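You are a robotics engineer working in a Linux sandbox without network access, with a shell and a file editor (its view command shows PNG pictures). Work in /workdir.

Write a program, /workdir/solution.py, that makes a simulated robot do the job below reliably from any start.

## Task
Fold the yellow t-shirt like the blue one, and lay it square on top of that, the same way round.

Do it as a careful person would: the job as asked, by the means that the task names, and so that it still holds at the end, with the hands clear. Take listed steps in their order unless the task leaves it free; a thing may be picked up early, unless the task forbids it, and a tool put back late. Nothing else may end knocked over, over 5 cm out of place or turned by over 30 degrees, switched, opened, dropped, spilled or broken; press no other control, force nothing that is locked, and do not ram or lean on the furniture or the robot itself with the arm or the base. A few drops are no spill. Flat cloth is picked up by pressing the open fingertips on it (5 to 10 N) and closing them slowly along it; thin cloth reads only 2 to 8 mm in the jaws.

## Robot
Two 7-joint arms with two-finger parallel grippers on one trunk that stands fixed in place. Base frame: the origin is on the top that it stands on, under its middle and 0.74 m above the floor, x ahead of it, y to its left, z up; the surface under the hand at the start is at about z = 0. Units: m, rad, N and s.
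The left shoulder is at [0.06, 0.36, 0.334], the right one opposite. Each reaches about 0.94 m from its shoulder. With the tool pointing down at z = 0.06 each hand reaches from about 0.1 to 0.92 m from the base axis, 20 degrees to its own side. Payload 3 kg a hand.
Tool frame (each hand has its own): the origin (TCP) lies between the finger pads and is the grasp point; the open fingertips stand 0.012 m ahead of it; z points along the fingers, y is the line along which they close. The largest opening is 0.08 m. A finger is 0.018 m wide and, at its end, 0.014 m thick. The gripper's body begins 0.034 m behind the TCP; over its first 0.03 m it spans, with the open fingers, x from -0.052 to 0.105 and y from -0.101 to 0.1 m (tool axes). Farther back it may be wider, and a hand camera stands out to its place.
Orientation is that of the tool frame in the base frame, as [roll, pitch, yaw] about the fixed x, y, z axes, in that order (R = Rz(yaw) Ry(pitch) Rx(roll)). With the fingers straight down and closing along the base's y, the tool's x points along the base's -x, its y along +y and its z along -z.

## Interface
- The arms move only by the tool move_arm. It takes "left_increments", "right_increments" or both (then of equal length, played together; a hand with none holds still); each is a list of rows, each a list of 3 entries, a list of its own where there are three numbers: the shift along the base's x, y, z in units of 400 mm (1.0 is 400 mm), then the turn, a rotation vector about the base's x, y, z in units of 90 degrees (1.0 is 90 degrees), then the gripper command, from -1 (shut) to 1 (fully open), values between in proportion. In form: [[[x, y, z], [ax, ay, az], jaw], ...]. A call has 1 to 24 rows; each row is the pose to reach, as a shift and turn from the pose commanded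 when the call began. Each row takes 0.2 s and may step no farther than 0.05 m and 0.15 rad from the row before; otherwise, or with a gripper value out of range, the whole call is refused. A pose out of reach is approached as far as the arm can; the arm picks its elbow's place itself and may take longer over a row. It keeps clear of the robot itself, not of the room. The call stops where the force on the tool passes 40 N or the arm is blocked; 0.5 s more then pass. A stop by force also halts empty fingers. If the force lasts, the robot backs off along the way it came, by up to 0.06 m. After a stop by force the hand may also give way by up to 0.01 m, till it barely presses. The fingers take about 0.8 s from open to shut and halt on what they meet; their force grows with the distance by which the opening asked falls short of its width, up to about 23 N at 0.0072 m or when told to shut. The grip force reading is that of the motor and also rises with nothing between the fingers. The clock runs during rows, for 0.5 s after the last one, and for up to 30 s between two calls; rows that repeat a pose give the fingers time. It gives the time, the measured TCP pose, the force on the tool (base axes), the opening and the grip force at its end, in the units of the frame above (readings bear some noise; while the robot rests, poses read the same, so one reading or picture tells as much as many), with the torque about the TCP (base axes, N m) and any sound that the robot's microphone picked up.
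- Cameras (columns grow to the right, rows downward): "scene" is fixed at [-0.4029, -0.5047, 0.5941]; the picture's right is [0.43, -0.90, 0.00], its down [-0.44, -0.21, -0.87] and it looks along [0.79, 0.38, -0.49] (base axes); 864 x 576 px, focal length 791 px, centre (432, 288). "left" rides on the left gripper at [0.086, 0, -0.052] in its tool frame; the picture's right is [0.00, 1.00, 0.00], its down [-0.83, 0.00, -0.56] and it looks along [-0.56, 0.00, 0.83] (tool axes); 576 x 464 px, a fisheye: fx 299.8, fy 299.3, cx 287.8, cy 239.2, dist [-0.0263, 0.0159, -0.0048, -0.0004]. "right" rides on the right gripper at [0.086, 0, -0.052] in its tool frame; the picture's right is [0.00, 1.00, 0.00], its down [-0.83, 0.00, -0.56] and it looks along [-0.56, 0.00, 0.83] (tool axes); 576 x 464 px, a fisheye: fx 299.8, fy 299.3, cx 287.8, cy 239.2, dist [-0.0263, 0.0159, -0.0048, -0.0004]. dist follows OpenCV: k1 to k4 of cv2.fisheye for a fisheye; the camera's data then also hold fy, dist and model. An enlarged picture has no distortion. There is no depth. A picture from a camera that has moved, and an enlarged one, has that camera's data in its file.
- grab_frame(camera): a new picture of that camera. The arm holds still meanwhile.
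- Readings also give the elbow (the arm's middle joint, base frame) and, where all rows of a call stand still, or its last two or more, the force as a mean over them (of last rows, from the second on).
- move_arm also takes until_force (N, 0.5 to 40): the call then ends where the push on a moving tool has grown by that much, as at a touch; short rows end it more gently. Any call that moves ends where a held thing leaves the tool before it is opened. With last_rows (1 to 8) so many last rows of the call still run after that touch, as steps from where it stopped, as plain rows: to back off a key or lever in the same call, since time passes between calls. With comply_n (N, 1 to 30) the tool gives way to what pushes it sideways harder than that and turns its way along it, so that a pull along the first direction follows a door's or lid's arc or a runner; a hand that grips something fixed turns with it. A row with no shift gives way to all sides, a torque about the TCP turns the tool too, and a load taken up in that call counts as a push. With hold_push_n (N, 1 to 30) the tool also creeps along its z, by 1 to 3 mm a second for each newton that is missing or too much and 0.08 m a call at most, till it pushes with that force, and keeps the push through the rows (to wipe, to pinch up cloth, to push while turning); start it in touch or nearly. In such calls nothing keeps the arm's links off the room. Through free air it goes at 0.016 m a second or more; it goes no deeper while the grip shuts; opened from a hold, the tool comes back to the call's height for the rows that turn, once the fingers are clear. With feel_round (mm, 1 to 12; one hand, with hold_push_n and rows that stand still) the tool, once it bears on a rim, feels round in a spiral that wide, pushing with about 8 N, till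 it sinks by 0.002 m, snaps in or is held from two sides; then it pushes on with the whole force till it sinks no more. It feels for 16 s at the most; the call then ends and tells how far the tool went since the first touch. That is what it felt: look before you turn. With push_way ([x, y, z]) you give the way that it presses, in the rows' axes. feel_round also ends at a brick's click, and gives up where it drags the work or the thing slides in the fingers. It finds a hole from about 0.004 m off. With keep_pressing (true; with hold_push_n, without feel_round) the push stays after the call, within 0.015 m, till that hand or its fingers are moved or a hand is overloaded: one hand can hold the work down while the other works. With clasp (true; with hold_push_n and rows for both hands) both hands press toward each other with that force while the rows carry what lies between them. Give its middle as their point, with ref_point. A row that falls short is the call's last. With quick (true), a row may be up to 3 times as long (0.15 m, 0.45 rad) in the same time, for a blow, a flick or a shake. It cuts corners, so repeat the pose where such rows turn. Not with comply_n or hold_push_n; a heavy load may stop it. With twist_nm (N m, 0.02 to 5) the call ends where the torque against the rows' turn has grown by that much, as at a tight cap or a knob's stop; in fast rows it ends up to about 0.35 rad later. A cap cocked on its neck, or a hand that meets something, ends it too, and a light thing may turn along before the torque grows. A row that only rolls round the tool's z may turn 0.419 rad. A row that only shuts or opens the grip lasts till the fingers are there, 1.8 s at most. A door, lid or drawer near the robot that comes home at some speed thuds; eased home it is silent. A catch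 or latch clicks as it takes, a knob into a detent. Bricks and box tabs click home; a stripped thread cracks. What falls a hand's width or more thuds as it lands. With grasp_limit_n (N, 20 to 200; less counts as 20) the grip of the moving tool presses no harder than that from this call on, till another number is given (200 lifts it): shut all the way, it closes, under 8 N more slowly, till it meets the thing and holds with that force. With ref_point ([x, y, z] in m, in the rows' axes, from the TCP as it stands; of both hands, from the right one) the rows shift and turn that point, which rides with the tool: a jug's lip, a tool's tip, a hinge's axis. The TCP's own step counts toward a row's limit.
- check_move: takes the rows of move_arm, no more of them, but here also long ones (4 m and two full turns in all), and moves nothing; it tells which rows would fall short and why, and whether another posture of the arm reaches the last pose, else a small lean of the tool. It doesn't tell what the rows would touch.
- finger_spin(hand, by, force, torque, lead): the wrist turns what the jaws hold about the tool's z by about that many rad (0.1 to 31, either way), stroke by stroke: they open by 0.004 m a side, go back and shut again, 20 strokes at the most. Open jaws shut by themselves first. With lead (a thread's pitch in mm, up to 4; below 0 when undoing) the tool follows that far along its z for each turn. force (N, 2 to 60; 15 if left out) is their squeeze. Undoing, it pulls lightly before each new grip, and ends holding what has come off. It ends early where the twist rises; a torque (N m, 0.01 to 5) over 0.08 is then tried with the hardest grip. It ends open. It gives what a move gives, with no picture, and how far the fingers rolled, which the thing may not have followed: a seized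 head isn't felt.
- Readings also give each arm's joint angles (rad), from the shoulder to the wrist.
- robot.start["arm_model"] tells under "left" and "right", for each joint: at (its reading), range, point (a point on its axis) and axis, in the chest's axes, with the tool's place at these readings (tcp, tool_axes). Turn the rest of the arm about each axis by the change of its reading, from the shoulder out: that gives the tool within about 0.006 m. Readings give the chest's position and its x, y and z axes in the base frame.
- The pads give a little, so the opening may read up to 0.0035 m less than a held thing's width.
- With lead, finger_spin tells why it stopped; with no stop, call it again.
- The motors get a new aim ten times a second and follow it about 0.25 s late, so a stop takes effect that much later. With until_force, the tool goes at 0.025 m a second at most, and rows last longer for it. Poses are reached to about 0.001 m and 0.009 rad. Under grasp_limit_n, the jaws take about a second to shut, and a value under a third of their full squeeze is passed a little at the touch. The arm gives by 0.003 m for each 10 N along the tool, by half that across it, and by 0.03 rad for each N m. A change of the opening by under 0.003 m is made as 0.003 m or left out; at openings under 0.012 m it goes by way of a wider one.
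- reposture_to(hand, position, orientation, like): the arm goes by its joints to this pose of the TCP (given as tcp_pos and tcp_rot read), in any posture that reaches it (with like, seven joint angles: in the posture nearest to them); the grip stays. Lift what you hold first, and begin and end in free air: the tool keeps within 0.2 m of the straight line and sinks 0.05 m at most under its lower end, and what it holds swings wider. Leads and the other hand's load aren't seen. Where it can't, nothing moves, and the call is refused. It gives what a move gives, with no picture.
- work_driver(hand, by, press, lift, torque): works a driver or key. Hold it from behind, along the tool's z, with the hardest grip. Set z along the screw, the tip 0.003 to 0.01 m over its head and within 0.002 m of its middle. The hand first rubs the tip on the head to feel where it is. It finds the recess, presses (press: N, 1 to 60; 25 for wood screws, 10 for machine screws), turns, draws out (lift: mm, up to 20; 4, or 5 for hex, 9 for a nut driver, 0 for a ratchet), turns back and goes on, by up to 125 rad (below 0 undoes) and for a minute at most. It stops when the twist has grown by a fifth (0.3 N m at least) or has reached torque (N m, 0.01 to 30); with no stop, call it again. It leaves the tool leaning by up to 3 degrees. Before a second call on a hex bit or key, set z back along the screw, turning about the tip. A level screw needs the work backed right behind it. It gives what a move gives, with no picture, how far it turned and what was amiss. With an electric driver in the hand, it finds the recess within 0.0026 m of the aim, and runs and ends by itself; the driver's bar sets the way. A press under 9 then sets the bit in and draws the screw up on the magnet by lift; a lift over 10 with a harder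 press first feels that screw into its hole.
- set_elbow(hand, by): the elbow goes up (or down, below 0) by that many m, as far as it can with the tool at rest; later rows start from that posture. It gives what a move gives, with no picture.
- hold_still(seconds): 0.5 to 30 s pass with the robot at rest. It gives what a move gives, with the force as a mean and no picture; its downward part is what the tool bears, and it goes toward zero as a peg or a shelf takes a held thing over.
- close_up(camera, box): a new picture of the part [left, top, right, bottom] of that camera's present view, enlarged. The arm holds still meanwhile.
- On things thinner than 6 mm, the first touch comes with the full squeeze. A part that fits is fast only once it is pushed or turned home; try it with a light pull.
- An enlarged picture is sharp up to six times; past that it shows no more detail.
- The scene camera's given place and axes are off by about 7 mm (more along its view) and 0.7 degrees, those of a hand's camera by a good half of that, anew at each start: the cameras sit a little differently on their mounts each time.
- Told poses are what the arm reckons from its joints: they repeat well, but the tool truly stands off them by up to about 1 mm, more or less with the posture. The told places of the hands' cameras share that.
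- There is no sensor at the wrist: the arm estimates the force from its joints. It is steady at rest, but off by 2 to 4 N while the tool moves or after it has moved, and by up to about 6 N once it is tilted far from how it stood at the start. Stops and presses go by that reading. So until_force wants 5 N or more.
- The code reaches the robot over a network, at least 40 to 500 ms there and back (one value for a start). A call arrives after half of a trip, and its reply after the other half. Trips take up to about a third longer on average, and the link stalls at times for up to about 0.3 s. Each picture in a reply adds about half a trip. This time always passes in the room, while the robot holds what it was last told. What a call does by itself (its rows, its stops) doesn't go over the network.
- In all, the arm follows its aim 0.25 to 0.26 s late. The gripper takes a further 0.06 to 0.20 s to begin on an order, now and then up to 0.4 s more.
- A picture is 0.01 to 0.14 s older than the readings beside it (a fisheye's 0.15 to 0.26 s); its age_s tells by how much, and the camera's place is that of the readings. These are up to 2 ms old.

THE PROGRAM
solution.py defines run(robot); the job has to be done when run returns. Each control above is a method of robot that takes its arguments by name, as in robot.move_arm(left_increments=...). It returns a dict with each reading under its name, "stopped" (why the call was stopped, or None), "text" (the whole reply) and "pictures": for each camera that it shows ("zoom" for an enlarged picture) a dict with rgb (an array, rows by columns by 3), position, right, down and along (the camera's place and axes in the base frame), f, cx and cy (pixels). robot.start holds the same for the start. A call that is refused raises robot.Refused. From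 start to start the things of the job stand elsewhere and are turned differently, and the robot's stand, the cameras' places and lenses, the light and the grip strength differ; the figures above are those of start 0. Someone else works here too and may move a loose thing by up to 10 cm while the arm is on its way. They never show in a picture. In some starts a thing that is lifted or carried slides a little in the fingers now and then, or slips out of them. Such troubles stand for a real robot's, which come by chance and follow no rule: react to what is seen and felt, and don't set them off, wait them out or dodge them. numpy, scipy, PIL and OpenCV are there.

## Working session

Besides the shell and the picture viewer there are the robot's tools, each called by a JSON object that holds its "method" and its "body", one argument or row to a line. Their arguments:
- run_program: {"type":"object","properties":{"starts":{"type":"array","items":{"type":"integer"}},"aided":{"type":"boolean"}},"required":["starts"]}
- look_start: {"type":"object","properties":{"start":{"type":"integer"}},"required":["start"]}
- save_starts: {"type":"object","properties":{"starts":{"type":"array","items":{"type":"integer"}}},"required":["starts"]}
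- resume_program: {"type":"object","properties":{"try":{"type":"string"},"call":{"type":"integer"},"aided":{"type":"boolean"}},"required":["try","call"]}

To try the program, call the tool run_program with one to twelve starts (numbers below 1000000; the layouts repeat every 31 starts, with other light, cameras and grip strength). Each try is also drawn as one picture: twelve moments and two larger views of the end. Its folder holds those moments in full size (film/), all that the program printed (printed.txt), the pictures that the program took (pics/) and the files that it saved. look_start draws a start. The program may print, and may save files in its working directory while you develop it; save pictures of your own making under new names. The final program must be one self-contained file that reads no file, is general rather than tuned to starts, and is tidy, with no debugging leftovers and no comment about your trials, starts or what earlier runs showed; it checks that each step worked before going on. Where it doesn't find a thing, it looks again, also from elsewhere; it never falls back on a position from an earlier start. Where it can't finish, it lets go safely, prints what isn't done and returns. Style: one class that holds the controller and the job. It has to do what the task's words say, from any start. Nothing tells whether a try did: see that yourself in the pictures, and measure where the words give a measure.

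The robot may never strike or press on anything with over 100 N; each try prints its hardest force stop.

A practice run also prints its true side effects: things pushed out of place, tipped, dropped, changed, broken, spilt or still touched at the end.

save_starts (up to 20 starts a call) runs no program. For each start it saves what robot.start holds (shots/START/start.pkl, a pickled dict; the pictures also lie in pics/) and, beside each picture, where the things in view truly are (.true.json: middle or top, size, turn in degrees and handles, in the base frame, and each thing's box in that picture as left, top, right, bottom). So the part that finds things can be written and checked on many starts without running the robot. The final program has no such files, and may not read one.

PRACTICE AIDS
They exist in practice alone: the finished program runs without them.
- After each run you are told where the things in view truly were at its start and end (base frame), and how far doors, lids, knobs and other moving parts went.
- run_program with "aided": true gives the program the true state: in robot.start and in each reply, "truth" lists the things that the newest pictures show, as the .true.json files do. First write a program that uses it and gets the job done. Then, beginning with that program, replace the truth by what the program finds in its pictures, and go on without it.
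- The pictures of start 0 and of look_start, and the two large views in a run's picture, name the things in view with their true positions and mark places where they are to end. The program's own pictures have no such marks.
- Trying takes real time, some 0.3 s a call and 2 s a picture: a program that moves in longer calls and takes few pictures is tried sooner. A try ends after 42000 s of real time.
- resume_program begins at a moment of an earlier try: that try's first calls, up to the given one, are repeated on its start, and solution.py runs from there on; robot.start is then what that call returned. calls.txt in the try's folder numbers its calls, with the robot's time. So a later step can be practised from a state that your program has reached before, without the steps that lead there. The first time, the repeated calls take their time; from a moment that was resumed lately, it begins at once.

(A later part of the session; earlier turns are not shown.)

```bash
cd /workdir && cat src/00_head.py src/10_arm.py src/20_sight.py
```

```text
"""Shake out a crumpled t-shirt, fold it like the blue one and lay it on that pile."""
from collections import namedtuple
from itertools import product

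import cv2
import numpy as np
from scipy import ndimage
from scipy.optimize import least_squares
from scipy.spatial.transform import Rotation

HANDS = ("left", "right")
SIDE = {"left": 1.0, "right": -1.0}
OTHER = {"left": "right", "right": "left"}

# The right arm with all joints at zero, from its shoulder; the left one is its mirror image.
SHOULDER = np.array([0.06, -0.36, 0.334])
JOINT_POINTS = np.array([[0, 0, 0], [0, 0, 0], [0, 0, 0.316], [0.0825, 0, 0.316], [0, 0, 0.7], [0, 0, 0.7],
                         [-0.088, 0, 0.907]])
JOINT_LOW = np.array([-2.7, -1.6, -2.0, 0.75, -2.7, -0.4, -3.5])
JOINT_HIGH = np.array([2.7, 1.6, 2.0, 2.93, 2.7, 3.0, 1.95])
# Balls that cover an arm: the joint that carries each, its offset from that joint's point, its radius.
BALLS = np.array([
    [0, 0, 0, -0.27, 0.09], [0, 0, 0, -0.13, 0.065], [0, 0, 0.065, 0, 0.065], [0, 0, -0.065, 0, 0.065],
    [1, 0, 0, 0.11, 0.075], [1, 0, 0, 0.21, 0.062], [2, 0.0825, 0.06, 0, 0.062], [2, 0.0825, -0.06, 0, 0.062],
    [3, -0.0825, 0, 0.09, 0.062], [4, 0, 0, -0.2, 0.068], [4, 0, 0, -0.1, 0.085], [4, 0, 0.075, -0.01, 0.052],
    [4, 0, -0.075, -0.01, 0.052], [5, 0, 0, 0, 0.055], [5, -0.088, 0, -0.015, 0.055], [6, 0, 0, -0.135, 0.06],
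    [6, 0, 0.068, -0.067, 0.04], [6, 0, -0.068, -0.067, 0.04], [6, -0.012, 0, -0.06, 0.042],
    [6, 0.086, 0, -0.056, 0.033], [6, 0, 0, -0.012, 0.024]])
TRUNK_BALLS, WRIST_BALLS, HAND_BALLS = slice(0, 5), slice(11, None), slice(16, 20)
MAST = np.array([-0.04, 0.0])
TIP = 0.012
FINGERS_DOWN = np.diag([-1.0, 1.0, -1.0])

# How dearly a hand's yaw, tilt and roll may depart from those asked.
LOOSE, HOLDING, PINCHING, AIMING = (0.1, 0.4, 0.4), (1.5, 1.0, 1.0), (2.0, 2.6, 60.0), (2.0, 10.0, 10.0)

# The grid of all top views, and the heights of the floor and of the pile's top.
CELL = 0.002
MAP = np.stack(np.meshgrid(np.arange(0.0, 0.72, CELL), np.arange(-1.0, 1.0, CELL), indexing="ij"), 2)
FLOOR, PILE_TOP = -0.74, 0.04

# The flat shirt, as depth below the collar's tips and distance from the middle line.
LENGTH = 0.425
COLLAR = np.array([[0.014, 0.06], [0.0, 0.051], [0.012, 0.0], [0.0, -0.051], [0.014, -0.06]])
SHOULDER_SEAM, ARMPIT = np.array([0.043, 0.135]), np.array([0.183, 0.15])
SLEEVE_EDGES = np.array([[0.015, 0.042], [0.072, 0.1]])
CREASE_GRIP, SHOULDER_GRIP, SLEEVE_GRIP = np.array([[0.05, 0.094], [0.061, 0.125], [0.088, 0.178]])
NECKLINE = ((0.062, 0.045), (0.079, 0.059))

# The jaws read more than this when a pinch has caught the shirt's front and back, and a folded side too.
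BOTH_LAYERS, WITH_FLAP = 0.0026, 0.0055
# The folded shirt's width between its creases.
WIDTH = 0.164
# The way over which a folded shirt that is drawn by a corner swings in behind it, but for a third.
TRAILER = 0.18

# A folded shirt, with the heading of its collar end; a flat one, with the axes of its depth and side as rows of frame.
Box = namedtuple("Box", "middle heading length width")
Lie = namedtuple("Lie", "collar frame shape corners error")
# Where cloth is laid: the middle of the hands that lay it, the heading in which it trails, and how awkward that is.
Spot = namedtuple("Spot", "middle heading cost")
# A pinch: where, the line along which the jaws close, their gap, the height under the cloth, whether the finger at
# the back of that line keeps its place, the roll that sets the other finger lower, and the least that it must catch.
Grip = namedtuple("Grip", "place out gap level anchored roll least", defaults=(0.0, True, 0.0, 0.0008))


def unit(v):
    v = np.asarray(v, float)
    return v / (np.linalg.norm(v) + 1e-12)


def heading(v):
    return float(np.arctan2(v[1], v[0]))


def along(angle):
    return np.array([np.cos(angle), np.sin(angle)])


def left_of(v):
    return v[..., ::-1] * [-1, 1]


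def axes_of(angle):
    """The matrix that turns level vectors by that angle."""
    return np.column_stack([along(angle), along(angle + np.pi / 2)])


def wrap(angle):
    return (angle + np.pi) % (2 * np.pi) - np.pi


def tool_axes(angles):
    """The tool's axes for yaw, tilt (about the closing line) and roll; all zero is fingers down, camera behind."""
    angles = np.asarray(angles, float)
    turns = Rotation.from_euler("ZYX", angles.reshape(-1, 3)).as_matrix()
    return (turns @ FINGERS_DOWN).reshape(angles.shape + (3,))


class Trouble(Exception):
    """A step did not go as meant; it is tried again from a fresh look."""


class Mess(Trouble):
    """The shirt is not in the shape that a step needs; it has to be shaken out anew."""


class NoWay(Trouble):
    """A planned move is not safe, and nothing has moved."""


class ShirtFolder:
    """The controller of both arms and the job. A pose is x, y, z, yaw, tilt, roll and the jaws' opening."""

    def __init__(self, robot):
        self.robot = robot
        self.state = robot.start
        self.pose = {}
        self.opening = {h: 0.08 for h in HANDS}
        self.walls = np.array([-0.21, 0.62, -0.56, 0.56])
        self.room = np.ones(MAP.shape[:2])
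        self.table = self.pile = self.shirt_at = self.collar = None
        self.face_up = 0.0
        self.failures = 0
        self.chance = np.random.default_rng(0)
        self.read(robot.start)

    def trace(self, *words, **things):
        pass

    # ------------------------------------------------------------------ moving

    def read(self, reply):
        """Take over a reply's readings, with each yaw counted as the wrist has wound it."""
        self.state = reply
        for h in HANDS:
            place, joints = np.array(reply[h + "_tcp_pos"], float), reply[h + "_joint angles"]
            axes = Rotation.from_euler("xyz", reply[h + "_tcp_rot"]).as_matrix()
            angles = Rotation.from_matrix(axes @ FINGERS_DOWN).as_euler("ZYX")
            wound = heading(place[:2] - self.shoulder(h)) + SIDE[h] * joints[6]
            angles[0] = wound + wrap(angles[0] - wound)
            self.pose[h] = np.r_[place, angles, self.opening[h]]
        return reply

    @staticmethod
    def shoulder(hand):
        return SHOULDER[:2] * [1, -SIDE[hand]]

    def send(self, rows, **options):
        """One call of move_arm through the poses rows[hand]."""
        for h, poses in rows.items():
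            shifts = (poses[:, :3] - self.pose[h][:3]) / 0.4
            turns = Rotation.from_matrix(tool_axes(poses[:, 3:6]) @ tool_axes(self.pose[h][3:6]).T).as_rotvec()
            jaws = np.clip(poses[:, 6] / 0.04 - 1, -1, 1)
            options[h + "_increments"] = [[s.tolist(), (t / (np.pi / 2)).tolist(), float(j)]
                                          for s, t, j in zip(shifts, turns, jaws)]
            self.opening[h] = float(poses[-1, 6])
        return self.read(self.robot.move_arm(**options))

    def follow(self, route, step=0.045):
        """Move through the poses route[hand], both hands in step, passing by one that they cannot quite reach."""
        chains = {h: np.vstack([self.pose[h], poses]) for h, poses in route.items()}
        legs = np.abs(np.diff(np.stack(list(chains.values())), axis=1))
        counts = np.maximum(np.linalg.norm(legs[..., :3], axis=2) / step, legs[..., 3:6].sum(2) / 0.14).max(0)
        rows = {h: self.spread(chain, np.ceil(counts + 1e-6).astype(int)) for h, chain in chains.items()}
        total = len(next(iter(rows.values())))
        for part in np.array_split(np.arange(total), -(-total // 24)):
            reply = self.send({h: poses[part] for h, poses in rows.items()})
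            if reply["stopped"]:
                raise Trouble(reply["stopped"])
            if any(np.linalg.norm(self.pose[h][:3] - rows[h][part[-1], :3]) > 0.02 for h in rows):
                self.trace("short", [line for line in reply["text"].splitlines() if "reach" in line])
                gaps = np.max([np.linalg.norm(chains[h][1:, :3] - self.pose[h][:3], axis=1) for h in rows], 0)
                passed = np.argmin(gaps) + 1
                if gaps.min() > 0.06 or passed == len(gaps):
                    raise Trouble("a hand fell short of its way")
                return self.follow({h: poses[passed:] for h, poses in route.items()}, step)

    @staticmethod
    def spread(chain, counts):
        """The poses along a chain (second last axis) with counts[i] steps on leg i."""
        legs = np.repeat(np.arange(len(counts)), counts)
        share = np.concatenate([np.arange(1, n + 1) / n for n in counts])[:, None]
        return chain[..., legs, :] * (1 - share) + chain[..., legs + 1, :] * share

    # ---------------------------------------------------------------- planning

    @staticmethod
    def links(joints):
        """Each joint's point and axes for a batch of right-arm postures; the last point is the TCP."""
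        x, y, z = (np.tile(axis, (len(joints), 1)) for axis in np.eye(3))
        point, points, frames = np.tile(SHOULDER, (len(joints), 1)), [], []
        for i, (dx, _, dz) in enumerate(np.diff(JOINT_POINTS, axis=0, prepend=0)):
            point = point + dx * x + dz * z
            c, s = np.cos(joints[:, i:i + 1]), np.sin(joints[:, i:i + 1])
            if i % 2:
                x, z = c * x - s * z, s * x + c * z
            else:
                x, y = c * x + s * y, c * y - s * x
            points.append(point)
            frames.append(np.stack([x, y, z], 2))
        return np.stack(points, 1), np.stack(frames, 1)

    def foresee(self, hand, poses):
        """The joints, the balls and the tool's lag as the arm follows each of a batch of ways by least motion."""
        flip = -SIDE[hand]
        places, axes = poses[..., :3] * [1, flip, 1], tool_axes(poses[..., 3:6] * [flip, 1, flip])
        joints = np.tile(self.state[hand + "_joint angles"], (len(poses), 1))
        points, frames = self.links(joints)
        carrier, way = BALLS[:, 0].astype(int), []
        for i in range(poses.shape[1]):
            hinges = frames[:, np.arange(7), :, [2, 1, 2, 1, 2, 1, 2]].swapaxes(0, 1)
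            slope = np.concatenate([np.cross(hinges, points[:, 6:] - points), hinges], 2)
            turn = axes[:, i] @ frames[:, 6].swapaxes(1, 2)
            twist = (turn - turn.swapaxes(1, 2))[:, [2, 0, 1], [1, 2, 0]] / 2
            miss = np.concatenate([places[:, i] - points[:, 6], twist], 1)[..., None]
            joints = joints + (slope @ np.linalg.solve(slope.swapaxes(1, 2) @ slope + 2e-4 * np.eye(6), miss))[..., 0]
            points, frames = self.links(joints)
            balls = points[:, carrier] + (frames[:, carrier] * BALLS[:, None, 1:4]).sum(3)
            way.append((joints, balls * [1, flip, 1], np.linalg.norm(places[:, i] - points[:, 6], axis=1)))
        return [np.stack(part, 1) for part in zip(*way)]

    def faults(self, ways):
        """How far, in metres, each step of a batch of ways comes within the margins of each kind of danger."""
        def gaps(a, b, radii_a, radii_b):
            squares = (a * a).sum(3)[..., None] + (b * b).sum(3)[..., None, :] - 2 * a @ b.swapaxes(2, 3)
            return (np.sqrt(np.abs(squares)) - radii_b).min(3) - radii_a

        radii, found, bodies = BALLS[:, 4], [], []
        for h in HANDS:
            if h not in ways:
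                bodies.append(self.foresee(h, self.pose[h][None, None])[1])
                continue
            joints, balls, lag = self.foresee(h, ways[h])
            x, y, z = np.moveaxis(balls, 3, 0)
            ground = np.maximum(0, PILE_TOP - self.room_at(balls[..., :2]))
            ground += 0.025 * (self.room_at(ways[h][..., None, :2]) == 0)
            room = np.minimum.reduce([x - self.walls[0], self.walls[1] - x, y - self.walls[2], self.walls[3] - y])
            found += [0.15 * np.maximum(JOINT_LOW - joints, joints - JOINT_HIGH), lag[..., None] - 0.006,
                      2 * (radii + 0.006 - room)[..., 4:], radii + 0.055 - np.hypot(x - MAST[0], y - MAST[1]),
                      radii + 0.075 - np.linalg.norm(balls - [0, 0, 0.06], axis=3),
                      np.maximum(radii + 0.008 - z, radii + ground - z)[..., HAND_BALLS],
                      0.025 - gaps(balls[:, :, WRIST_BALLS], balls[:, :, TRUNK_BALLS], radii[WRIST_BALLS],
                                   radii[TRUNK_BALLS])]
            bodies.append(balls)
        found.append(1.5 * (0.025 - gaps(*bodies, radii, radii)))
        return np.stack([np.linalg.norm(np.maximum(f, 0), axis=2) for f in found], 2)

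    def leanings(self, route, weights):
        """First guesses at the hands' turns: none, wrists drawn back into easy reach, and wrists leaning apart too."""
        guesses = np.zeros((3,) + weights.shape)
        for i, (h, poses) in enumerate(route.items()):
            arm = poses[:, :2] - self.shoulder(h)
            radius = np.linalg.norm(arm, axis=1, keepdims=True)
            span = np.hypot(radius - 0.088, poses[:, 2:3] - 0.127)
            gap = poses[:, :2] - route.get(OTHER[h], poses)[:, :2]
            reaching = arm / radius * (np.clip(span, 0.27, 0.68) - span) / 0.2
            parting = 2 * gap * (np.linalg.norm(gap, axis=1, keepdims=True) < 0.22)
            for guess, lean in zip(guesses[1:], (reaching, reaching + parting)):
                ahead = along(poses[:, 3]).T
                guess[i, :, 1] = 1.2 * (lean * ahead).sum(1)
                guess[i, :, 2] = -(lean * left_of(ahead)).sum(1) * (weights[i, :, 2] < 20)
        return guesses

    def ease(self, route, stiffness, rounds, scatter=False):
        """Turn the hands of a route as little as keeps the arms clear; gives route, cost and worst fault."""
        hands = list(route)
        chains = np.stack([np.vstack([self.pose[h], route[h]]) for h in hands])
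        legs = np.abs(np.diff(chains, axis=1))
        lengths = np.linalg.norm(legs[..., :3], axis=2)
        counts = np.ceil(np.maximum(lengths / 0.05, legs[..., 3:6].sum(2) / 0.25).max(0) + 1e-6).astype(int)
        weights = np.array([stiffness[h] for h in hands], float)
        steady = 0.08 / (lengths[:, 1:, None] + 0.02)
        present = self.faults({h: self.pose[h][None, None] for h in hands})

        def errors(turns):
            tried = np.repeat(chains[None], len(turns), 0)
            tried[:, :, 1:, 3:6] += turns
            faults = self.faults({h: self.spread(tried[:, i], counts) for i, h in enumerate(hands)})
            faults = np.maximum(faults - present * 0.7 ** np.arange(faults.shape[1])[:, None], 0)
            parts = (turns * weights, np.diff(turns, axis=2) * steady, 80 * faults)
            return np.concatenate([p.reshape(len(turns), -1) for p in parts], 1), faults.max((1, 2)), tried

        def best_of(options):
            found = errors(options)
            best = np.argmin((found[0] ** 2).sum(1))
            return options[best], *(part[best] for part in found)

        def random_turns(count):
            knots = self.chance.normal(0, 0.35, (count, len(hands), 4, 3)) * self.chance.random((count, len(hands), 1, 1))
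            return ndimage.zoom(knots, (1, 1, weights.shape[1] / 4, 1), order=1) * (weights < 20)

        guesses = self.leanings(route, weights)
        turns, error, worst, tried = best_of(np.repeat(guesses, 30, 0) + 1.5 * random_turns(90) if scatter else guesses)
        nudges = 0.02 * np.eye(turns.size).reshape((-1,) + turns.shape)
        stuck = False
        for _ in range(rounds):
            if worst < 0.001 and not turns.any() or stuck and worst < 0.008:
                break
            if stuck:
                moves = random_turns(120)
            else:
                slope = (errors(turns + nudges)[0] - error) / 0.02
                moves = np.array([np.linalg.solve(slope @ slope.T + damping * np.eye(turns.size), -slope @ error)
                                  for damping in (0.01, 0.3, 2, 10, 60, 400)])
            before = error @ error
            moves = np.clip(moves, -0.5, 0.5).reshape((-1,) + turns.shape)
            turns, error, worst, tried = best_of(np.concatenate([turns[None], turns + moves]))
            stuck = error @ error > 0.98 * before or error @ error > 0.9 * before and worst > 0.02 and not stuck
        return {h: tried[i, 1:] for i, h in enumerate(hands)}, error @ error + 0.004 * counts.sum() + (worst / 0.006) ** 2, worst

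    def plan(self, route, stiffness, detour, patience):
        """The cost and the best form of a route; with a detour to its start, the hands may be turned by half turns."""
        route = {h: np.array(poses, float) for h, poses in route.items()}
        choices = []
        for h, poses in route.items():
            arm = np.arctan2(*(poses[:, :2] - self.shoulder(h)).T[::-1])
            middle = np.mean(arm - poses[:, 3]) - 0.78 * SIDE[h]
            choices.append(sorted(np.pi * np.arange(-6, 7), key=lambda turn: abs(turn - middle))[:2] if detour else [0.0])
        variants = [{h: poses * [1, 1, 1, 1, np.cos(turn), np.cos(turn), 1] + turn * np.eye(7)[3]
                     for (h, poses), turn in zip(route.items(), choice)} for choice in product(*choices)]
        if detour:
            variants = [{h: np.vstack([self.between(h, self.pose[h], poses[0]), poses]) for h, poses in variant.items()}
                        for variant in variants]
        if len(variants) > 2:
            variants.sort(key=lambda variant: self.ease(variant, stiffness, 3)[1])
        eased, totals = [], np.zeros(len(variants))
        for attempt in range(patience * len(variants)):
            i = attempt if attempt < len(variants) else self.chance.choice(np.argsort(totals)[:2 + attempt % 3])
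            eased.append(self.ease(variants[i], stiffness, 18, scatter=attempt >= len(variants)))
            totals[i] = min(totals[i] or np.inf, eased[-1][1])
            best, cost, worst = min(eased, key=lambda found: found[1])
            if attempt >= detour and worst < 0.009 and (patience == 1 or cost < 9 + 0.3 * attempt):
                break
        self.trace("plan", cost=cost, worst=worst)
        return (cost if worst < 0.02 else np.inf), best

    # ------------------------------------------------------------------ seeing

    def photo(self, hand):
        return self.robot.grab_frame(camera=hand)["pictures"][hand]

    @staticmethod
    def sample(picture, points):
        """The picture's colours at a sheet of points in the base frame; black where it does not show them."""
        x, y, z = ((points - picture["position"]) @ np.array(picture[axis]) for axis in ("right", "down", "along"))
        radius = np.hypot(x, y) + 1e-9
        angle = np.minimum(np.arctan2(radius, z), 1.5)
        if picture.get("model") == "fisheye":
            bent = angle * np.polyval(np.r_[picture["dist"][::-1], 1], angle ** 2) + 9 * (angle > 1.0)
        else:
            bent = np.tan(angle)
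        u = picture["cx"] - 0.5 + picture["f"] * bent * x / radius
        v = picture["cy"] - 0.5 + picture.get("fy", picture["f"]) * bent * y / radius
        return cv2.remap(picture["rgb"], u.astype(np.float32), v.astype(np.float32), cv2.INTER_LINEAR)

    def top_view(self, picture, height):
        """The picture as a map of the level plane at that height."""
        return self.sample(picture, np.dstack([MAP, np.full(MAP.shape[:2], height)]))

    @staticmethod
    def tints(image):
        """Redness, yellowness and brightness, as logarithms so that shade does not change the first two."""
        red, green, blue = np.moveaxis(np.log(cv2.GaussianBlur(image.astype(np.float32), (0, 0), 0.7) + 4), 2, 0)
        return red - green, green - blue, green

    @staticmethod
    def largest(mask):
        """The largest patch of a mask, without its holes."""
        labels, count = ndimage.label(ndimage.binary_opening(mask, iterations=1))
        if not count:
            return labels > 0
        return ndimage.binary_fill_holes(labels == 1 + np.argmax(np.bincount(labels.ravel())[1:]))

    def yellow(self, image):
        redness, yellowness, _ = self.tints(image)
        core = self.largest((yellowness > 0.72) & (redness < 0.5))
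        if core.sum() < 100:
            return core & False
        return self.largest((yellowness > np.median(yellowness[core]) - 0.33) & (redness < 0.55)
                            & ndimage.binary_dilation(core, iterations=10))

    def blue(self, image):
        redness, yellowness, _ = self.tints(image)
        return (redness < -0.15) & (yellowness < -0.02) & (redness + yellowness < -0.35)

    def map_table(self, pictures):
        """Find the table's edges, the walls beyond them and the room left between the things on it."""
        view = np.where(MAP[..., 1:] > 0, *(self.top_view(pictures[h], 0.0) for h in HANDS))
        redness, _, brightness = self.tints(view)
        x, y = MAP[:, 0, 0], MAP[0, :, 1]
        shirt = ndimage.binary_dilation(self.yellow(view), iterations=5)
        for h in HANDS:
            half = SIDE[h] * y > 0
            redness[:, half] -= np.median(redness[np.ix_((x > 0.15) & (x < 0.45), half & (np.abs(y) < 0.45))])
        wood = (np.abs(ndimage.uniform_filter(redness, 5)) < 0.085) & (brightness > 2.5)
        top = wood | shirt | ndimage.binary_dilation(self.largest(self.blue(view)), iterations=12)

        def edge(places, share, start):
            beyond = places[(places > start) & (share < 0.4)]
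            return beyond.min() if beyond.size else places.max()

        far = edge(x, top[:, np.abs(y) < 0.45].mean(1), 0.3)
        across = top[(x > 0.15) & (x < far - 0.02)].mean(0)
        left, right = edge(y, across, 0.4), -edge(-y, across, 0.4)
        self.table = np.array([far, right, left])
        front = 1.0 if far < 0.56 and self.floor_shows(pictures, far) else far
        self.walls = np.array([min(far - 0.725, -0.2), front, right - 0.02, left + 0.02])
        inside = (x < far - 0.01)[:, None] & (y > right + 0.01) & (y < left - 0.01)
        things = ndimage.binary_opening(inside & ~wood & ~shirt, iterations=4)
        self.room = ndimage.distance_transform_edt(~things & (self.beyond(self.pile, MAP) > 0)) * CELL

    def room_at(self, points):
        """How far points on the table are from the nearest thing."""
        cells = np.moveaxis((np.atleast_2d(points) - MAP[0, 0]) / CELL, -1, 0)
        return ndimage.map_coordinates(self.room, cells, order=0, mode="nearest")

    def floor_shows(self, pictures, far):
        """Whether both cameras see the same floor beyond the table's far edge, so that no wall stands there."""
        eye = np.mean([pictures[h]["position"] for h in HANDS], 0)
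        start = eye[0] + (far + 0.015 - eye[0]) * (eye[2] - FLOOR) / eye[2]
        floor = np.stack(np.meshgrid(start + np.arange(0, 0.26, 0.004), np.arange(-0.6, 0.6, 0.004), FLOOR,
                                     indexing="ij"), 3)[:, :, 0]
        grains = []
        for h in HANDS:
            brightness = self.tints(self.sample(pictures[h], floor))[2]
            grains.append(np.clip(brightness - cv2.GaussianBlur(brightness, (0, 0), 4), -0.05, 0.05))
        match = cv2.matchTemplate(grains[0], grains[1][8:-8, 8:-8], cv2.TM_CCOEFF_NORMED).max()
        self.trace("floor", match=match)
        return match > 0.22

    def find_pile(self, picture):
        """The rectangle round the blue shirt, whose collar end is the one with seams; None unless all of it shows."""
        view = self.top_view(picture, PILE_TOP - 0.004)
        whole = self.largest(self.blue(view))
        mask = ndimage.binary_opening(whole, iterations=5)
        if mask.sum() * CELL ** 2 < 0.03:
            return None
        _, sides, angle = cv2.minAreaRect(MAP[mask].astype(np.float32))
        box = self.fit_box(mask, np.radians(angle + 90 * (sides[1] > sides[0])))
        brightness = self.tints(view)[2]
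        lines = np.maximum(cv2.GaussianBlur(brightness, (0, 0), 3) - cv2.GaussianBlur(brightness, (0, 0), 1), 0)
        ahead, aside = np.moveaxis((MAP - box.middle) @ axes_of(box.heading), 2, 0)
        ends = [np.mean(lines[(np.abs(way * ahead - box.length / 2 + 0.05) < 0.025) & (np.abs(aside) < 0.045)] ** 2)
                for way in (1, -1)]
        self.trace("pile", ends=np.sqrt(ends))
        return self.bounds(whole & (self.beyond(box, MAP) < 0.014), wrap(box.heading + np.pi * (ends[1] > ends[0])))
```

```bash
cd /workdir && cat src/25_shirt.py src/30_cloth.py
```

```text
    # ----------------------------------------------------------- reading shapes

    @staticmethod
    def outline(mask):
        """The points round a patch, in order and about 4 mm apart."""
        contour = max(cv2.findContours(mask.astype(np.uint8), cv2.RETR_EXTERNAL, cv2.CHAIN_APPROX_NONE)[0], key=len)
        return MAP[contour[::2, 0, 1], contour[::2, 0, 0]]

    @staticmethod
    def tip_of(mask, way):
        """The point of a patch that lies farthest along a way, and the way in which the patch points there."""
        points = MAP[mask]
        tip = points[np.argmax(points @ way)]
        return tip, unit(tip - points[np.linalg.norm(points - tip, axis=1) < 0.05].mean(0))

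    @staticmethod
    def end_of(points, way):
        """Where two lines just inside a patch's sides, the left one first, leave its end that lies along a way."""
        axes = axes_of(heading(way))
        depth, side = (points @ axes).T
        lines = np.percentile(side[np.abs(depth - np.percentile(depth, 99.5) + 0.055) < 0.015], [99, 1]) + [-0.015, 0.015]
        return np.array([axes @ [depth[np.abs(side - line) < 0.006].max(), line] for line in lines])

    @staticmethod
    def distances(points, corners):
        """From each point to the nearest side of a polygon."""
        sides = np.roll(corners, -1, 0) - corners
        offsets = points[:, None] - corners
        share = np.clip((offsets * sides).sum(2) / ((sides * sides).sum(1) + 1e-12), 0, 1)
        return np.linalg.norm(offsets - share[..., None] * sides, axis=2).min(1)

    @staticmethod
    def far_sleeve(far_pit, swing, sleeve):
        """The outline, as depth and side, from the far armpit round the sleeve and along the collar."""
        shoulder, armpit = SHOULDER_SEAM + [0, far_pit - ARMPIT[1]], np.array([ARMPIT[0], far_pit])
        cuff = [root + sleeve * axes_of(swing) @ edge for root, edge in zip((armpit, shoulder), SLEEVE_EDGES)]
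        return [armpit, *cuff, shoulder, *COLLAR]

    def fit_outline(self, mask, outline, guesses, leeway):
        """The outline(*shape), lying across in front of the robot with its neck either way, that best matches a patch.

        Each guess is a usual shape and how far it lies turned."""
        rim, leeway = self.outline(mask)[::2], np.array(leeway)
        outside = ndimage.distance_transform_edt(~mask) * CELL
        model = outline(*guesses[0][0])
        counts = np.ceil(np.linalg.norm(np.roll(model, -1, 0) - model, axis=1) / 0.03).astype(int)

        def frame(angle, side):
            return axes_of(angle).T * [[1], [side]]

        def placed(values, side):
            corners = values[:2] + outline(*values[3:]) @ frame(values[2], side)
            return corners, self.spread(np.vstack([corners, corners[:1]]), counts)

        def misses(values, side, usual):
            corners, marks = placed(values, side)
            back = ndimage.map_coordinates(outside, ((marks - MAP[0, 0]) / CELL).T, order=1, mode="nearest")
            strain = (values[3:] - usual) / leeway
            return np.r_[self.distances(rim, corners), back, 0.005 * strain * (1 + strain ** 2)]

        fits = []
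        for (usual, slant), side, turn, shift in product(guesses, (1, -1), (-0.25, 0.0, 0.25), (0.0, 0.02)):
            start = np.r_[0, 0, turn - side * (np.pi / 2 + slant), usual]
            start[:2] = rim.mean(0) - placed(start, side)[1].mean(0) + [shift, 0]
            fits.append((least_squares(misses, start, args=(side, usual), loss="soft_l1", f_scale=0.003, max_nfev=15,
                                       x_scale=np.r_[0.02, 0.02, 0.1, leeway]), side))
        fit, side = min(fits, key=lambda f: f[0].cost)
        self.trace("fits", costs=np.array([1e3 * min(f.cost for f, s in fits if s == k) for k in (1, -1)]))
        return Lie(fit.x[:2], frame(fit.x[2], side), fit.x[3:], placed(fit.x, side)[0],
                   np.sqrt(np.sum(fit.fun ** 2) / len(rim)))

    def fit_slanting(self, mask):
        """The shirt lying doubled along the line from its far hem corner to its near cuff or shoulder."""
        def outline(hem_depth, hem_side, end_depth, end_side, swing, sleeve, flap_turn, flap):
            hem, end = np.array([hem_depth, hem_side]), np.array([end_depth, end_side])
            other_hem = hem + flap * along(2 * heading(end - hem) + np.pi / 2 + flap_turn)
            return np.array([hem, *self.far_sleeve(ARMPIT[1], swing, sleeve),
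                             (0.036, max(0.75 * end_side, -SHOULDER_SEAM[1])), end, hem, other_hem, end])

        guesses = [((LENGTH - 0.02, ARMPIT[1] + 0.01, *end, 0.0, 1.06, 0.0, 0.28), slant)
                   for end, slant in (((0.1, -0.23), 0.87), ((0.03, -0.14), 0.65))]
        return self.fit_outline(mask, outline, guesses, (0.035, 0.03, 0.03, 0.035, 0.2, 0.12, 0.15, 0.02))

    def fit_flat(self, mask):
        """The shirt lying flat with its near side folded in."""
        def outline(near_top, near_hem, far_pit, far_hem, near_length, far_length, swing, sleeve):
            shoulder = np.interp(near_top, (COLLAR[0, 1], SHOULDER_SEAM[1]), (COLLAR[0, 0], SHOULDER_SEAM[0]))
            return np.array([(near_length, -near_hem), (far_length, far_hem), *self.far_sleeve(far_pit, swing, sleeve),
                             (shoulder, -near_top)])

        return self.fit_outline(mask, outline, [((0.095, 0.095, ARMPIT[1], ARMPIT[1], LENGTH, LENGTH, 0.0, 0.9), 0.0)],
                                (0.03, 0.05, 0.015, 0.045, 0.03, 0.03, 0.25, 0.5))

    def neckline(self, picture, collar, frame, height, arc, leeway):
        """How clearly an arc of the deep front neckline shows, and how far off within a leeway in millimetres, at a
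        collar whose depth and side run along frame's rows."""
        grid = np.stack(np.meshgrid(np.arange(-0.03, 0.13, 0.001), np.arange(-0.1, 0.1, 0.001), indexing="ij"), 2)
        image = self.sample(picture, np.dstack([collar + grid @ frame, np.full(grid.shape[:2], height)]))
        brightness = np.log(image.astype(np.float32).mean(2) + 4)
        dd, dn, nn = (ndimage.gaussian_filter(brightness, 2.0, order) for order in ((2, 0), (1, 1), (0, 2)))
        shifts = np.array(list(product(range(-leeway, leeway + 1), repeat=2)))[:, None]
        angles = np.linspace(*arc, 40)
        scores = []
        for deep, wide in NECKLINE:
            line = np.column_stack([0.012 + (deep - 0.012) * np.cos(angles), wide * np.sin(angles)])
            d, n = (normal := np.array([wide * np.cos(angles), (deep - 0.012) * np.sin(angles)])) / np.hypot(*normal)
            cells = tuple(np.moveaxis(np.round((line - grid[0, 0]) / 0.001).astype(int) + shifts, 2, 0))
            scores.append(np.clip(d * d * dd[cells] + 2 * d * n * dn[cells] + n * n * nn[cells], -0.008, 0.008).mean(1))
        score = np.mean(scores, 0) / 0.008
        return score.max(), shifts[np.argmax(score), 0] * 0.001

    def fit_box(self, mask, collar):
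        """The rectangle that best matches a folded shirt whose collar end has about that heading."""
        rim = self.outline(mask)
        angle = np.radians(cv2.minAreaRect(rim.astype(np.float32))[2])
        angle = collar + (angle - collar + np.pi / 4) % (np.pi / 2) - np.pi / 4
        spans = np.ptp(np.percentile(MAP[mask] @ axes_of(angle), [2, 98], axis=0), axis=0)
        fit = least_squares(lambda v: self.beyond(Box(v[:2], *v[2:]), rim), np.r_[MAP[mask].mean(0), angle, spans],
                            loss="soft_l1", f_scale=0.003, x_scale=[1, 1, 10, 1, 1])
        return Box(fit.x[:2], *fit.x[2:])

    @staticmethod
    def bounds(mask, angle):
        """The least rectangle with that heading that holds a patch."""
        low, high = np.percentile(MAP[mask] @ axes_of(angle), [0.03, 99.97], axis=0)
        return Box(axes_of(angle) @ (low + high) / 2, angle, *(high - low))

    @staticmethod
    def beyond(box, points):
        """How far points lie outside a rectangle; below zero inside."""
        return (np.abs((points - box.middle) @ axes_of(box.heading)) - [box.length / 2, box.width / 2]).max(-1)

    @staticmethod
    def rim_of(box):
        """The corners and the sides' middles of a rectangle, in order."""
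        shares = np.array([[1, 1], [0, 1], [-1, 1], [-1, 0], [-1, -1], [0, -1], [1, -1], [1, 0]]) / 2
        return box.middle + shares * [box.length, box.width] @ axes_of(box.heading).T

    # ------------------------------------------------------------ hands at work

    def at(self, hand, place, height, yaw=None, tilt=0.0, opening=None):
        """A pose for a hand; yaw and opening stay as they are unless given."""
        now = self.pose[hand]
        return np.array([*place[:2], height, now[3] if yaw is None else yaw, tilt, 0.0,
                         now[6] if opening is None else opening])

    def go(self, route, stiffness, step=0.045):
        """Plan and follow a route whose poses have the same stiffness for both hands."""
        self.follow(self.clear([(route, stiffness)]), step)

    def clear(self, options, detour=False, easy=1.2, patience=1):
        """The planned form of the first easy one of some routes, or else of the easiest."""
        least, best = np.inf, None
        for route, stiffness in options:
            cost, eased = self.plan(route, {h: stiffness for h in route}, detour, patience)
            if cost < least:
                least, best = cost, eased
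            if least < easy * len(route) ** 2:
                break
        if best is None:
            raise NoWay("no clear way for the arms")
        return best

    def reach(self, hand, place, least=0.33):
        """How awkward a place on the table is for a hand: 0 where it is neither too near nor too far."""
        radius = np.linalg.norm(np.asarray(place) - self.shoulder(hand), axis=-1)
        crowding = 0.24 - np.linalg.norm(np.asarray(place) - self.shoulder(OTHER[hand]), axis=-1)
        return np.maximum(0, np.maximum.reduce([least - radius, radius - 0.77, crowding]))

    def between(self, hand, first, last):
        """A pose halfway between two, turned much like the lower one, that keeps away from the hand's shoulder."""
        pose = (first + last) / 2
        pose[3] += 0.35 * (last[3] - first[3]) * np.sign(first[2] - last[2])
        arm = pose[:2] - self.shoulder(hand)
        pose[:2] += unit(arm) * max(0, 0.4 - np.linalg.norm(arm))
        return pose

    def parking(self, places, levels):
        """Routes that raise the hands to look down at places: both at once, or either of them first."""
        route = {}
        for h, pose in self.pose.items():
            risen = np.r_[pose[:2], max(pose[2], min(pose[2] + 0.05, 0.14)), pose[3:]]
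            end = self.at(h, places[h], levels[h], yaw=0.0, tilt=0.87 - levels[h], opening=0.08)
            if np.abs(end - pose).max() > 0.025:
                route[h] = [risen, self.between(h, risen, end), end]
        options = [(route, [HOLDING, LOOSE, AIMING])]
        if len(route) == 2:
            options += [({h: poses[:1] * 2 + poses[1:] if h == late else poses + poses[-1:] for h, poses in route.items()},
                         [HOLDING, LOOSE, LOOSE, AIMING]) for late in HANDS]
        return options

    def park(self, over=None, height=0.52):
        """Raise both hands to look down, each at its half of the table or one of them at a place; gives that hand."""
        low, high = self.walls[2:] + [0.19, -0.19]
        places, near = {h: (0.38, np.clip(0.34 * SIDE[h], low, high)) for h in HANDS}, None
        if over is not None:
            near = HANDS[int(over[1] < np.clip(0, low + 0.42, high - 0.42))]
            places[near] = (np.clip(over[0] + 0.03, 0.36, 0.42), np.clip(over[1], low, high))
            places[OTHER[near]] = (0.38, np.clip(-SIDE[near] * max(0.34, 0.42 - SIDE[near] * over[1]), low, high))
        for attempt in range(3):
            options = self.parking(places, {h: height if h == near else 0.52 for h in HANDS})
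            try:
                if options[0][0]:
                    self.follow(self.clear(options, patience=1 + 2 * attempt))
                break
            except NoWay:
                if attempt == 2:
                    raise
                self.free_arms()
        for h in HANDS:
            if abs(self.state[h + "_joint angles"][2]) > 0.5:
                self.straighten(h, self.pose[h])
        return near

    def free_arms(self):
        """Bring each hand by itself, turned as it may, to open air in front of its shoulder."""
        for h in sorted(HANDS, key=lambda h: -self.pose[h][2]):
            ends = [self.at(h, (x, y * SIDE[h]), z) for x, y, z in product((0.38, 0.3), (0.22, 0.32), (0.4, 0.25))]
            try:
                self.follow(self.clear([({h: [self.at(h, self.pose[h], max(self.pose[h][2], 0.12)), end]}, [LOOSE] * 2)
                                        for end in ends]))
                self.straighten(h, self.pose[h])
            except NoWay:
                pass

    def straighten(self, hand, pose):
        """Go to a pose by the joints, with the elbow upright."""
        turn = heading(pose[:2] - self.shoulder(hand)) * -SIDE[hand]
        orientation = Rotation.from_matrix(tool_axes(pose[3:6])).as_euler("xyz")
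        try:
            self.read(self.robot.reposture_to(hand=hand, position=pose[:3].tolist(), orientation=orientation.tolist(),
                                              like=[turn, -0.4, 0, 2.0, 0, 2.0, turn]))
        except self.robot.Refused:
            pass

    def approach(self, options, **effort):
        """The route for the best of some options, each the hands' grips and ways onward (x, y, z, turn, roll)."""
        routes = []
        for grips, ways in options:
            route = {}
            for h, grip in grips.items():
                yaw = heading(grip.out) + np.pi / 2
                route[h] = [np.array([*grip.place, height, yaw, 0.0, grip.roll, grip.gap])
                            for height in (max(grip.level, PILE_TOP) + 0.05, grip.level + TIP + 0.004)]
                route[h] += [np.array([*row[:3], yaw + row[3], 0.0, sum(row[4:]), 0.0]) for row in ways.get(h, ())]
            routes.append((route, [LOOSE, HOLDING, PINCHING] + [HOLDING] * (len(route[h]) - 2)))
        try:
            return self.clear(routes, True, **effort)
        except NoWay:
            if any(self.holds(h) for h in HANDS):
                raise
            self.park()
            return self.clear(routes, True, **effort)

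    def press(self, route, push=6.0):
        """Go down an approach, and lower the open fingertips till they bear on the cloth or skim the bare table.

        The force reading wavers on a hard top, so a push is also judged by how far the arm gives under it."""
        self.follow({h: poses[:2] for h, poses in route.items()})
        idle = {h: self.state[h + "_ft_force"][2] for h in route}
        shares = np.linspace(0, 1, 7)[1:, None]
        goals = {h: poses[2] + [0, 0, 0.002, 0, 0, 0, 0] for h, poses in route.items()}
        lowest = {h: 0.0015 + np.abs(tool_axes(goal[3:6])[2]) @ [0.009, goal[6] / 2 + 0.01, TIP] for h, goal in goals.items()}
        gives = {h: 0.0008 * np.linalg.norm(goal[:2] - self.shoulder(h)) for h, goal in goals.items()}
        touched = self.send({h: self.pose[h] + shares * (goals[h] - self.pose[h]) for h in route}, until_force=8)["stopped"]
        if max(self.pose[h][2] - goals[h][2] for h in route) > 0.016:
            raise Trouble("something stands under a hand")
        aims = {h: (self.pose if touched else goals)[h][2] for h in route}
        drops = {h: 0.001 if touched else 0.0042 for h in route}
        for _ in range(8):
            drops = {h: min(drop, self.pose[h][2] - lowest[h]) for h, drop in drops.items()}
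            aims = {h: aim - drops.get(h, 0) for h, aim in aims.items()}
            if self.send({h: self.pose[h] - np.outer([0.6, 1.0], drop * np.eye(7)[2]) for h, drop in drops.items()})["stopped"]:
                raise Trouble("a hand met the table too hard")
            pushes = {h: max(self.state[h + "_ft_force"][2] - idle[h], (self.pose[h][2] - aims[h]) / gives[h]) for h in route}
            self.trace("press", z=np.array([self.pose[h][2] for h in route]) * 1000, push=np.array([self.state[h + "_ft_force"][2] - idle[h] for h in route]), gave=np.array([self.pose[h][2] - aims[h] for h in route]) * 1000)
            drops = {h: np.clip((push - now) * gives[h], -0.0015, 0.003) for h, now in pushes.items()
                     if now > 1.7 * push or now < 0.7 * push and self.pose[h][2] > lowest[h] + 0.0002}
            if not drops:
                return

    def either_hand(self, grip, way):
        """The options for one hand's work, the hand that reaches better first."""
        places = np.vstack([grip.place, way[:, :2]])
        hands = sorted(HANDS, key=lambda h: self.reach(h, places).max() + self.reach(h, grip.place, 0.42) - 0.02 * SIDE[h] * places[:, 1].mean())
        return [({h: grip}, {h: way}) for h in hands]

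    def take(self, *options, **effort):
        """Pinch the cloth as in the best of the options; gives the poses of the ways onward."""
        route = self.approach(options, **effort)
        grips = next(grips for grips, _ in options if grips.keys() == route.keys()
                     and all(np.allclose(grips[h].place, route[h][1, :2]) for h in grips))
        self.press(route)
        rows, steps = {}, int(max(grip.gap for grip in grips.values()) / 0.009)
        for h, grip in grips.items():
            rows[h] = np.tile(self.pose[h], (steps + 2, 1))
            rows[h][:, 6] = np.r_[np.linspace(grip.gap, 0.0125, steps + 1)[1:], 0, 0]
            shares = np.minimum(1 - rows[h][:, 6] / grip.gap, 0.85)
            rows[h][:, :2] -= np.outer(shares * (grip.gap / 2 if grip.anchored else 0.003), grip.out)
        if self.send(rows)["stopped"]:
            raise Trouble("a hand met the table too hard")
        self.trace("pinched")
        if not all(self.holds(h, grip.least) for h, grip in grips.items()):
            self.put({h: self.pose[h] + np.outer([0, 0.03], [*(grip.anchored * grip.out), 1, 0, 0, 0, 0])
                      for h, grip in grips.items()})
            raise Trouble("a pinch caught too little")
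        return {h: poses[3:] for h, poses in route.items()}

    def holds(self, hand, least=0.0008):
        return self.opening[hand] == 0 and least < self.state[hand + "_width"] < 0.025

    def release(self, hands, opening=0.04):
        self.send({h: np.r_[self.pose[h][:6], opening][None] for h in hands})

    @staticmethod
    def and_off(way, sweep=0.04):
        """A way with one more row, that far on and 3 cm up, for the hand to leave by."""
        way = np.vstack([way, way[-1]])
        way[-1, :3] += [*(sweep * unit(way[-2, :2] - way[-4, :2])), 0.03]
        return way

    def put(self, route, step=0.025):
        """Follow a route, and open the jaws on its last leg, so that the pinched edge falls forward."""
        self.follow({h: poses[:-1] for h, poses in route.items()}, step)
        shares = np.tile([0, 0, 0.1, 0.45, 0.8, 1.0], (7, 1)).T
        shares[:, 2] **= 3
        rows = {h: self.pose[h] + shares * np.clip(poses[-1] - poses[-2], -0.15, 0.15) for h, poses in route.items()}
        self.send({h: np.column_stack([poses[:, :6], np.full(len(poses), 0.025)]) for h, poses in rows.items()})

    def let_go(self):
        """Bring whatever hangs from the hands down to the table, and open them."""
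        high = sorted((h for h in HANDS if self.holds(h) and self.pose[h][2] > 0.1), key=lambda h: abs(self.pose[h][1]))
        for h in HANDS:
            if self.opening[h] < 0.02 and h not in high[:1]:
                self.release([h])
        for h in high[:1]:
            spot = self.free_spot()
            try:
                self.go({h: [self.at(h, spot, max(self.pose[h][2], 0.3)), self.at(h, spot - [0.04, 0], 0.08)]}, [LOOSE] * 2)
            except Trouble:
                pass
            self.shirt_at = self.pose[h][:2]
            self.release([h])

    def free_spot(self):
        """A free place on the table that both hands reach well."""
        spots = np.column_stack([np.full(41, 0.38), np.linspace(-0.2, 0.2, 41)])
        middle = np.clip(0, *(self.walls[2:] + [0.55, -0.55]))
        return spots[np.argmax(np.minimum(self.room_at(spots), 0.15) - 0.2 * np.abs(spots[:, 1] - middle))]

    def stretch(self, limit):
        """Draw the hands apart, to a limit or till the cloth is taut; gives their distance without the stretch."""
        hand = min(HANDS, key=lambda h: abs(self.pose[h][1]))
        apart = self.pose[hand][:3] - self.pose[OTHER[hand]][:3]
        way = np.r_[limit * unit(apart) - apart, 0, 0, 0, 0]
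        self.send({hand: self.pose[hand] + np.outer(np.linspace(0, 1, 7)[1:], way)}, until_force=5)
        self.trace("state", span=np.linalg.norm(self.pose["left"][:3] - self.pose["right"][:3]))
        if not all(self.holds(h) for h in HANDS):
            raise Mess("the shirt slipped from the fingers")
        return 0.93 * np.linalg.norm(self.pose["left"][:3] - self.pose["right"][:3])

    @staticmethod
    def placed(middles, angles, point):
        """A point, given as ahead and to the left, of each of many things that lie at those places and headings."""
        ahead = along(angles).T
        return middles + point[0] * ahead + point[1] * left_of(ahead)

    def find_spot(self, span, trail, cloth, wanted):
        """Where to lay cloth held by two hands: their middle and the heading in which it trails away from them.

        cloth lists its points as distance outward and to the left, and how far each may lie past the table's edge;
        both hands should reach the point wanted."""
        x, y, angle = (g.ravel() for g in np.meshgrid(np.arange(0.15, 0.4, 0.01), np.arange(-0.6, 0.6, 0.01),
                                                      np.arange(-0.3, 0.31, 0.05)))
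        middles = np.column_stack([x, y])
        cost = 0.04 * angle ** 2 + 0.01 * np.abs(y) - 0.1 * np.minimum(x, 0.3)
        cost += 0.4 * sum(self.reach(h, self.placed(middles, angle, wanted)) for h in HANDS)
        far, right, left = self.table
        for *point, overhang in cloth:
            points = self.placed(middles, angle, point)
            cost += np.maximum(0, 0.035 - self.room_at(points))
            cost += np.maximum(0, points[:, 0] - min(far + overhang, self.walls[1] - 0.05))
        for h in HANDS:
            end, start = (self.placed(middles, angle, (outward, SIDE[h] * span / 2)) for outward in (0.02, trail))
            near, wide = (np.linalg.norm(points - self.shoulder(h), axis=1) for points in (end, start))
            cost += 0.3 * self.reach(h, end) + np.maximum(0, 0.25 - near) + 0.5 * np.maximum(0, wide - 0.74)
            cost += np.maximum(0, start[:, 0] - self.walls[1] + 0.06)
            cost += 2 * np.maximum(0, np.maximum(end[:, 1] - left, right - end[:, 1]) + 0.09)
        best = np.argmin(cost)
        self.trace("spot", x=x[best], y=y[best], angle=angle[best], cost=cost[best])
        return Spot(middles[best], angle[best], cost[best])

    def laying(self, spot, span, depth, turn):
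        """The hands' way, as rows of x, y, z, turn, that hangs cloth free and trails it onto the table at a spot."""
        way = {}
        for h in HANDS:
            end = spot.middle + axes_of(spot.heading) @ [0, SIDE[h] * span / 2]
            first = min(depth + 0.04, (self.walls[1] - 0.06 - end[0]) / np.cos(spot.heading))
            stations = [(first - 0.02, depth + 0.07), (first, depth + 0.015), (0.85 * first, 0.8 * depth), (0.05, 0.04),
                        (0.02, 0.022)]
            way[h] = [(*(end + outward * along(spot.heading)), height, turn) for outward, height in stations]
        return way

    def lay(self, spot, span, depth):
        """Lay down what the two hands hold, and let go."""
        turn = wrap(spot.heading + np.pi / 2 - heading(self.pose["left"][:2] - self.pose["right"][:2]))
        way = self.laying(spot, span, depth, turn)
        route = {h: [self.at(h, row, row[2], self.pose[h][3] + row[3]) for row in way[h]] for h in HANDS}
        route = self.clear([(route, [stiffness] * 5) for stiffness in (HOLDING, LOOSE)])
        self.follow({h: poses[:1] for h, poses in route.items()}, 0.04)
        self.trace("hanging")
        self.follow({h: poses[1:] for h, poses in route.items()}, 0.03)
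        self.release(route)
```

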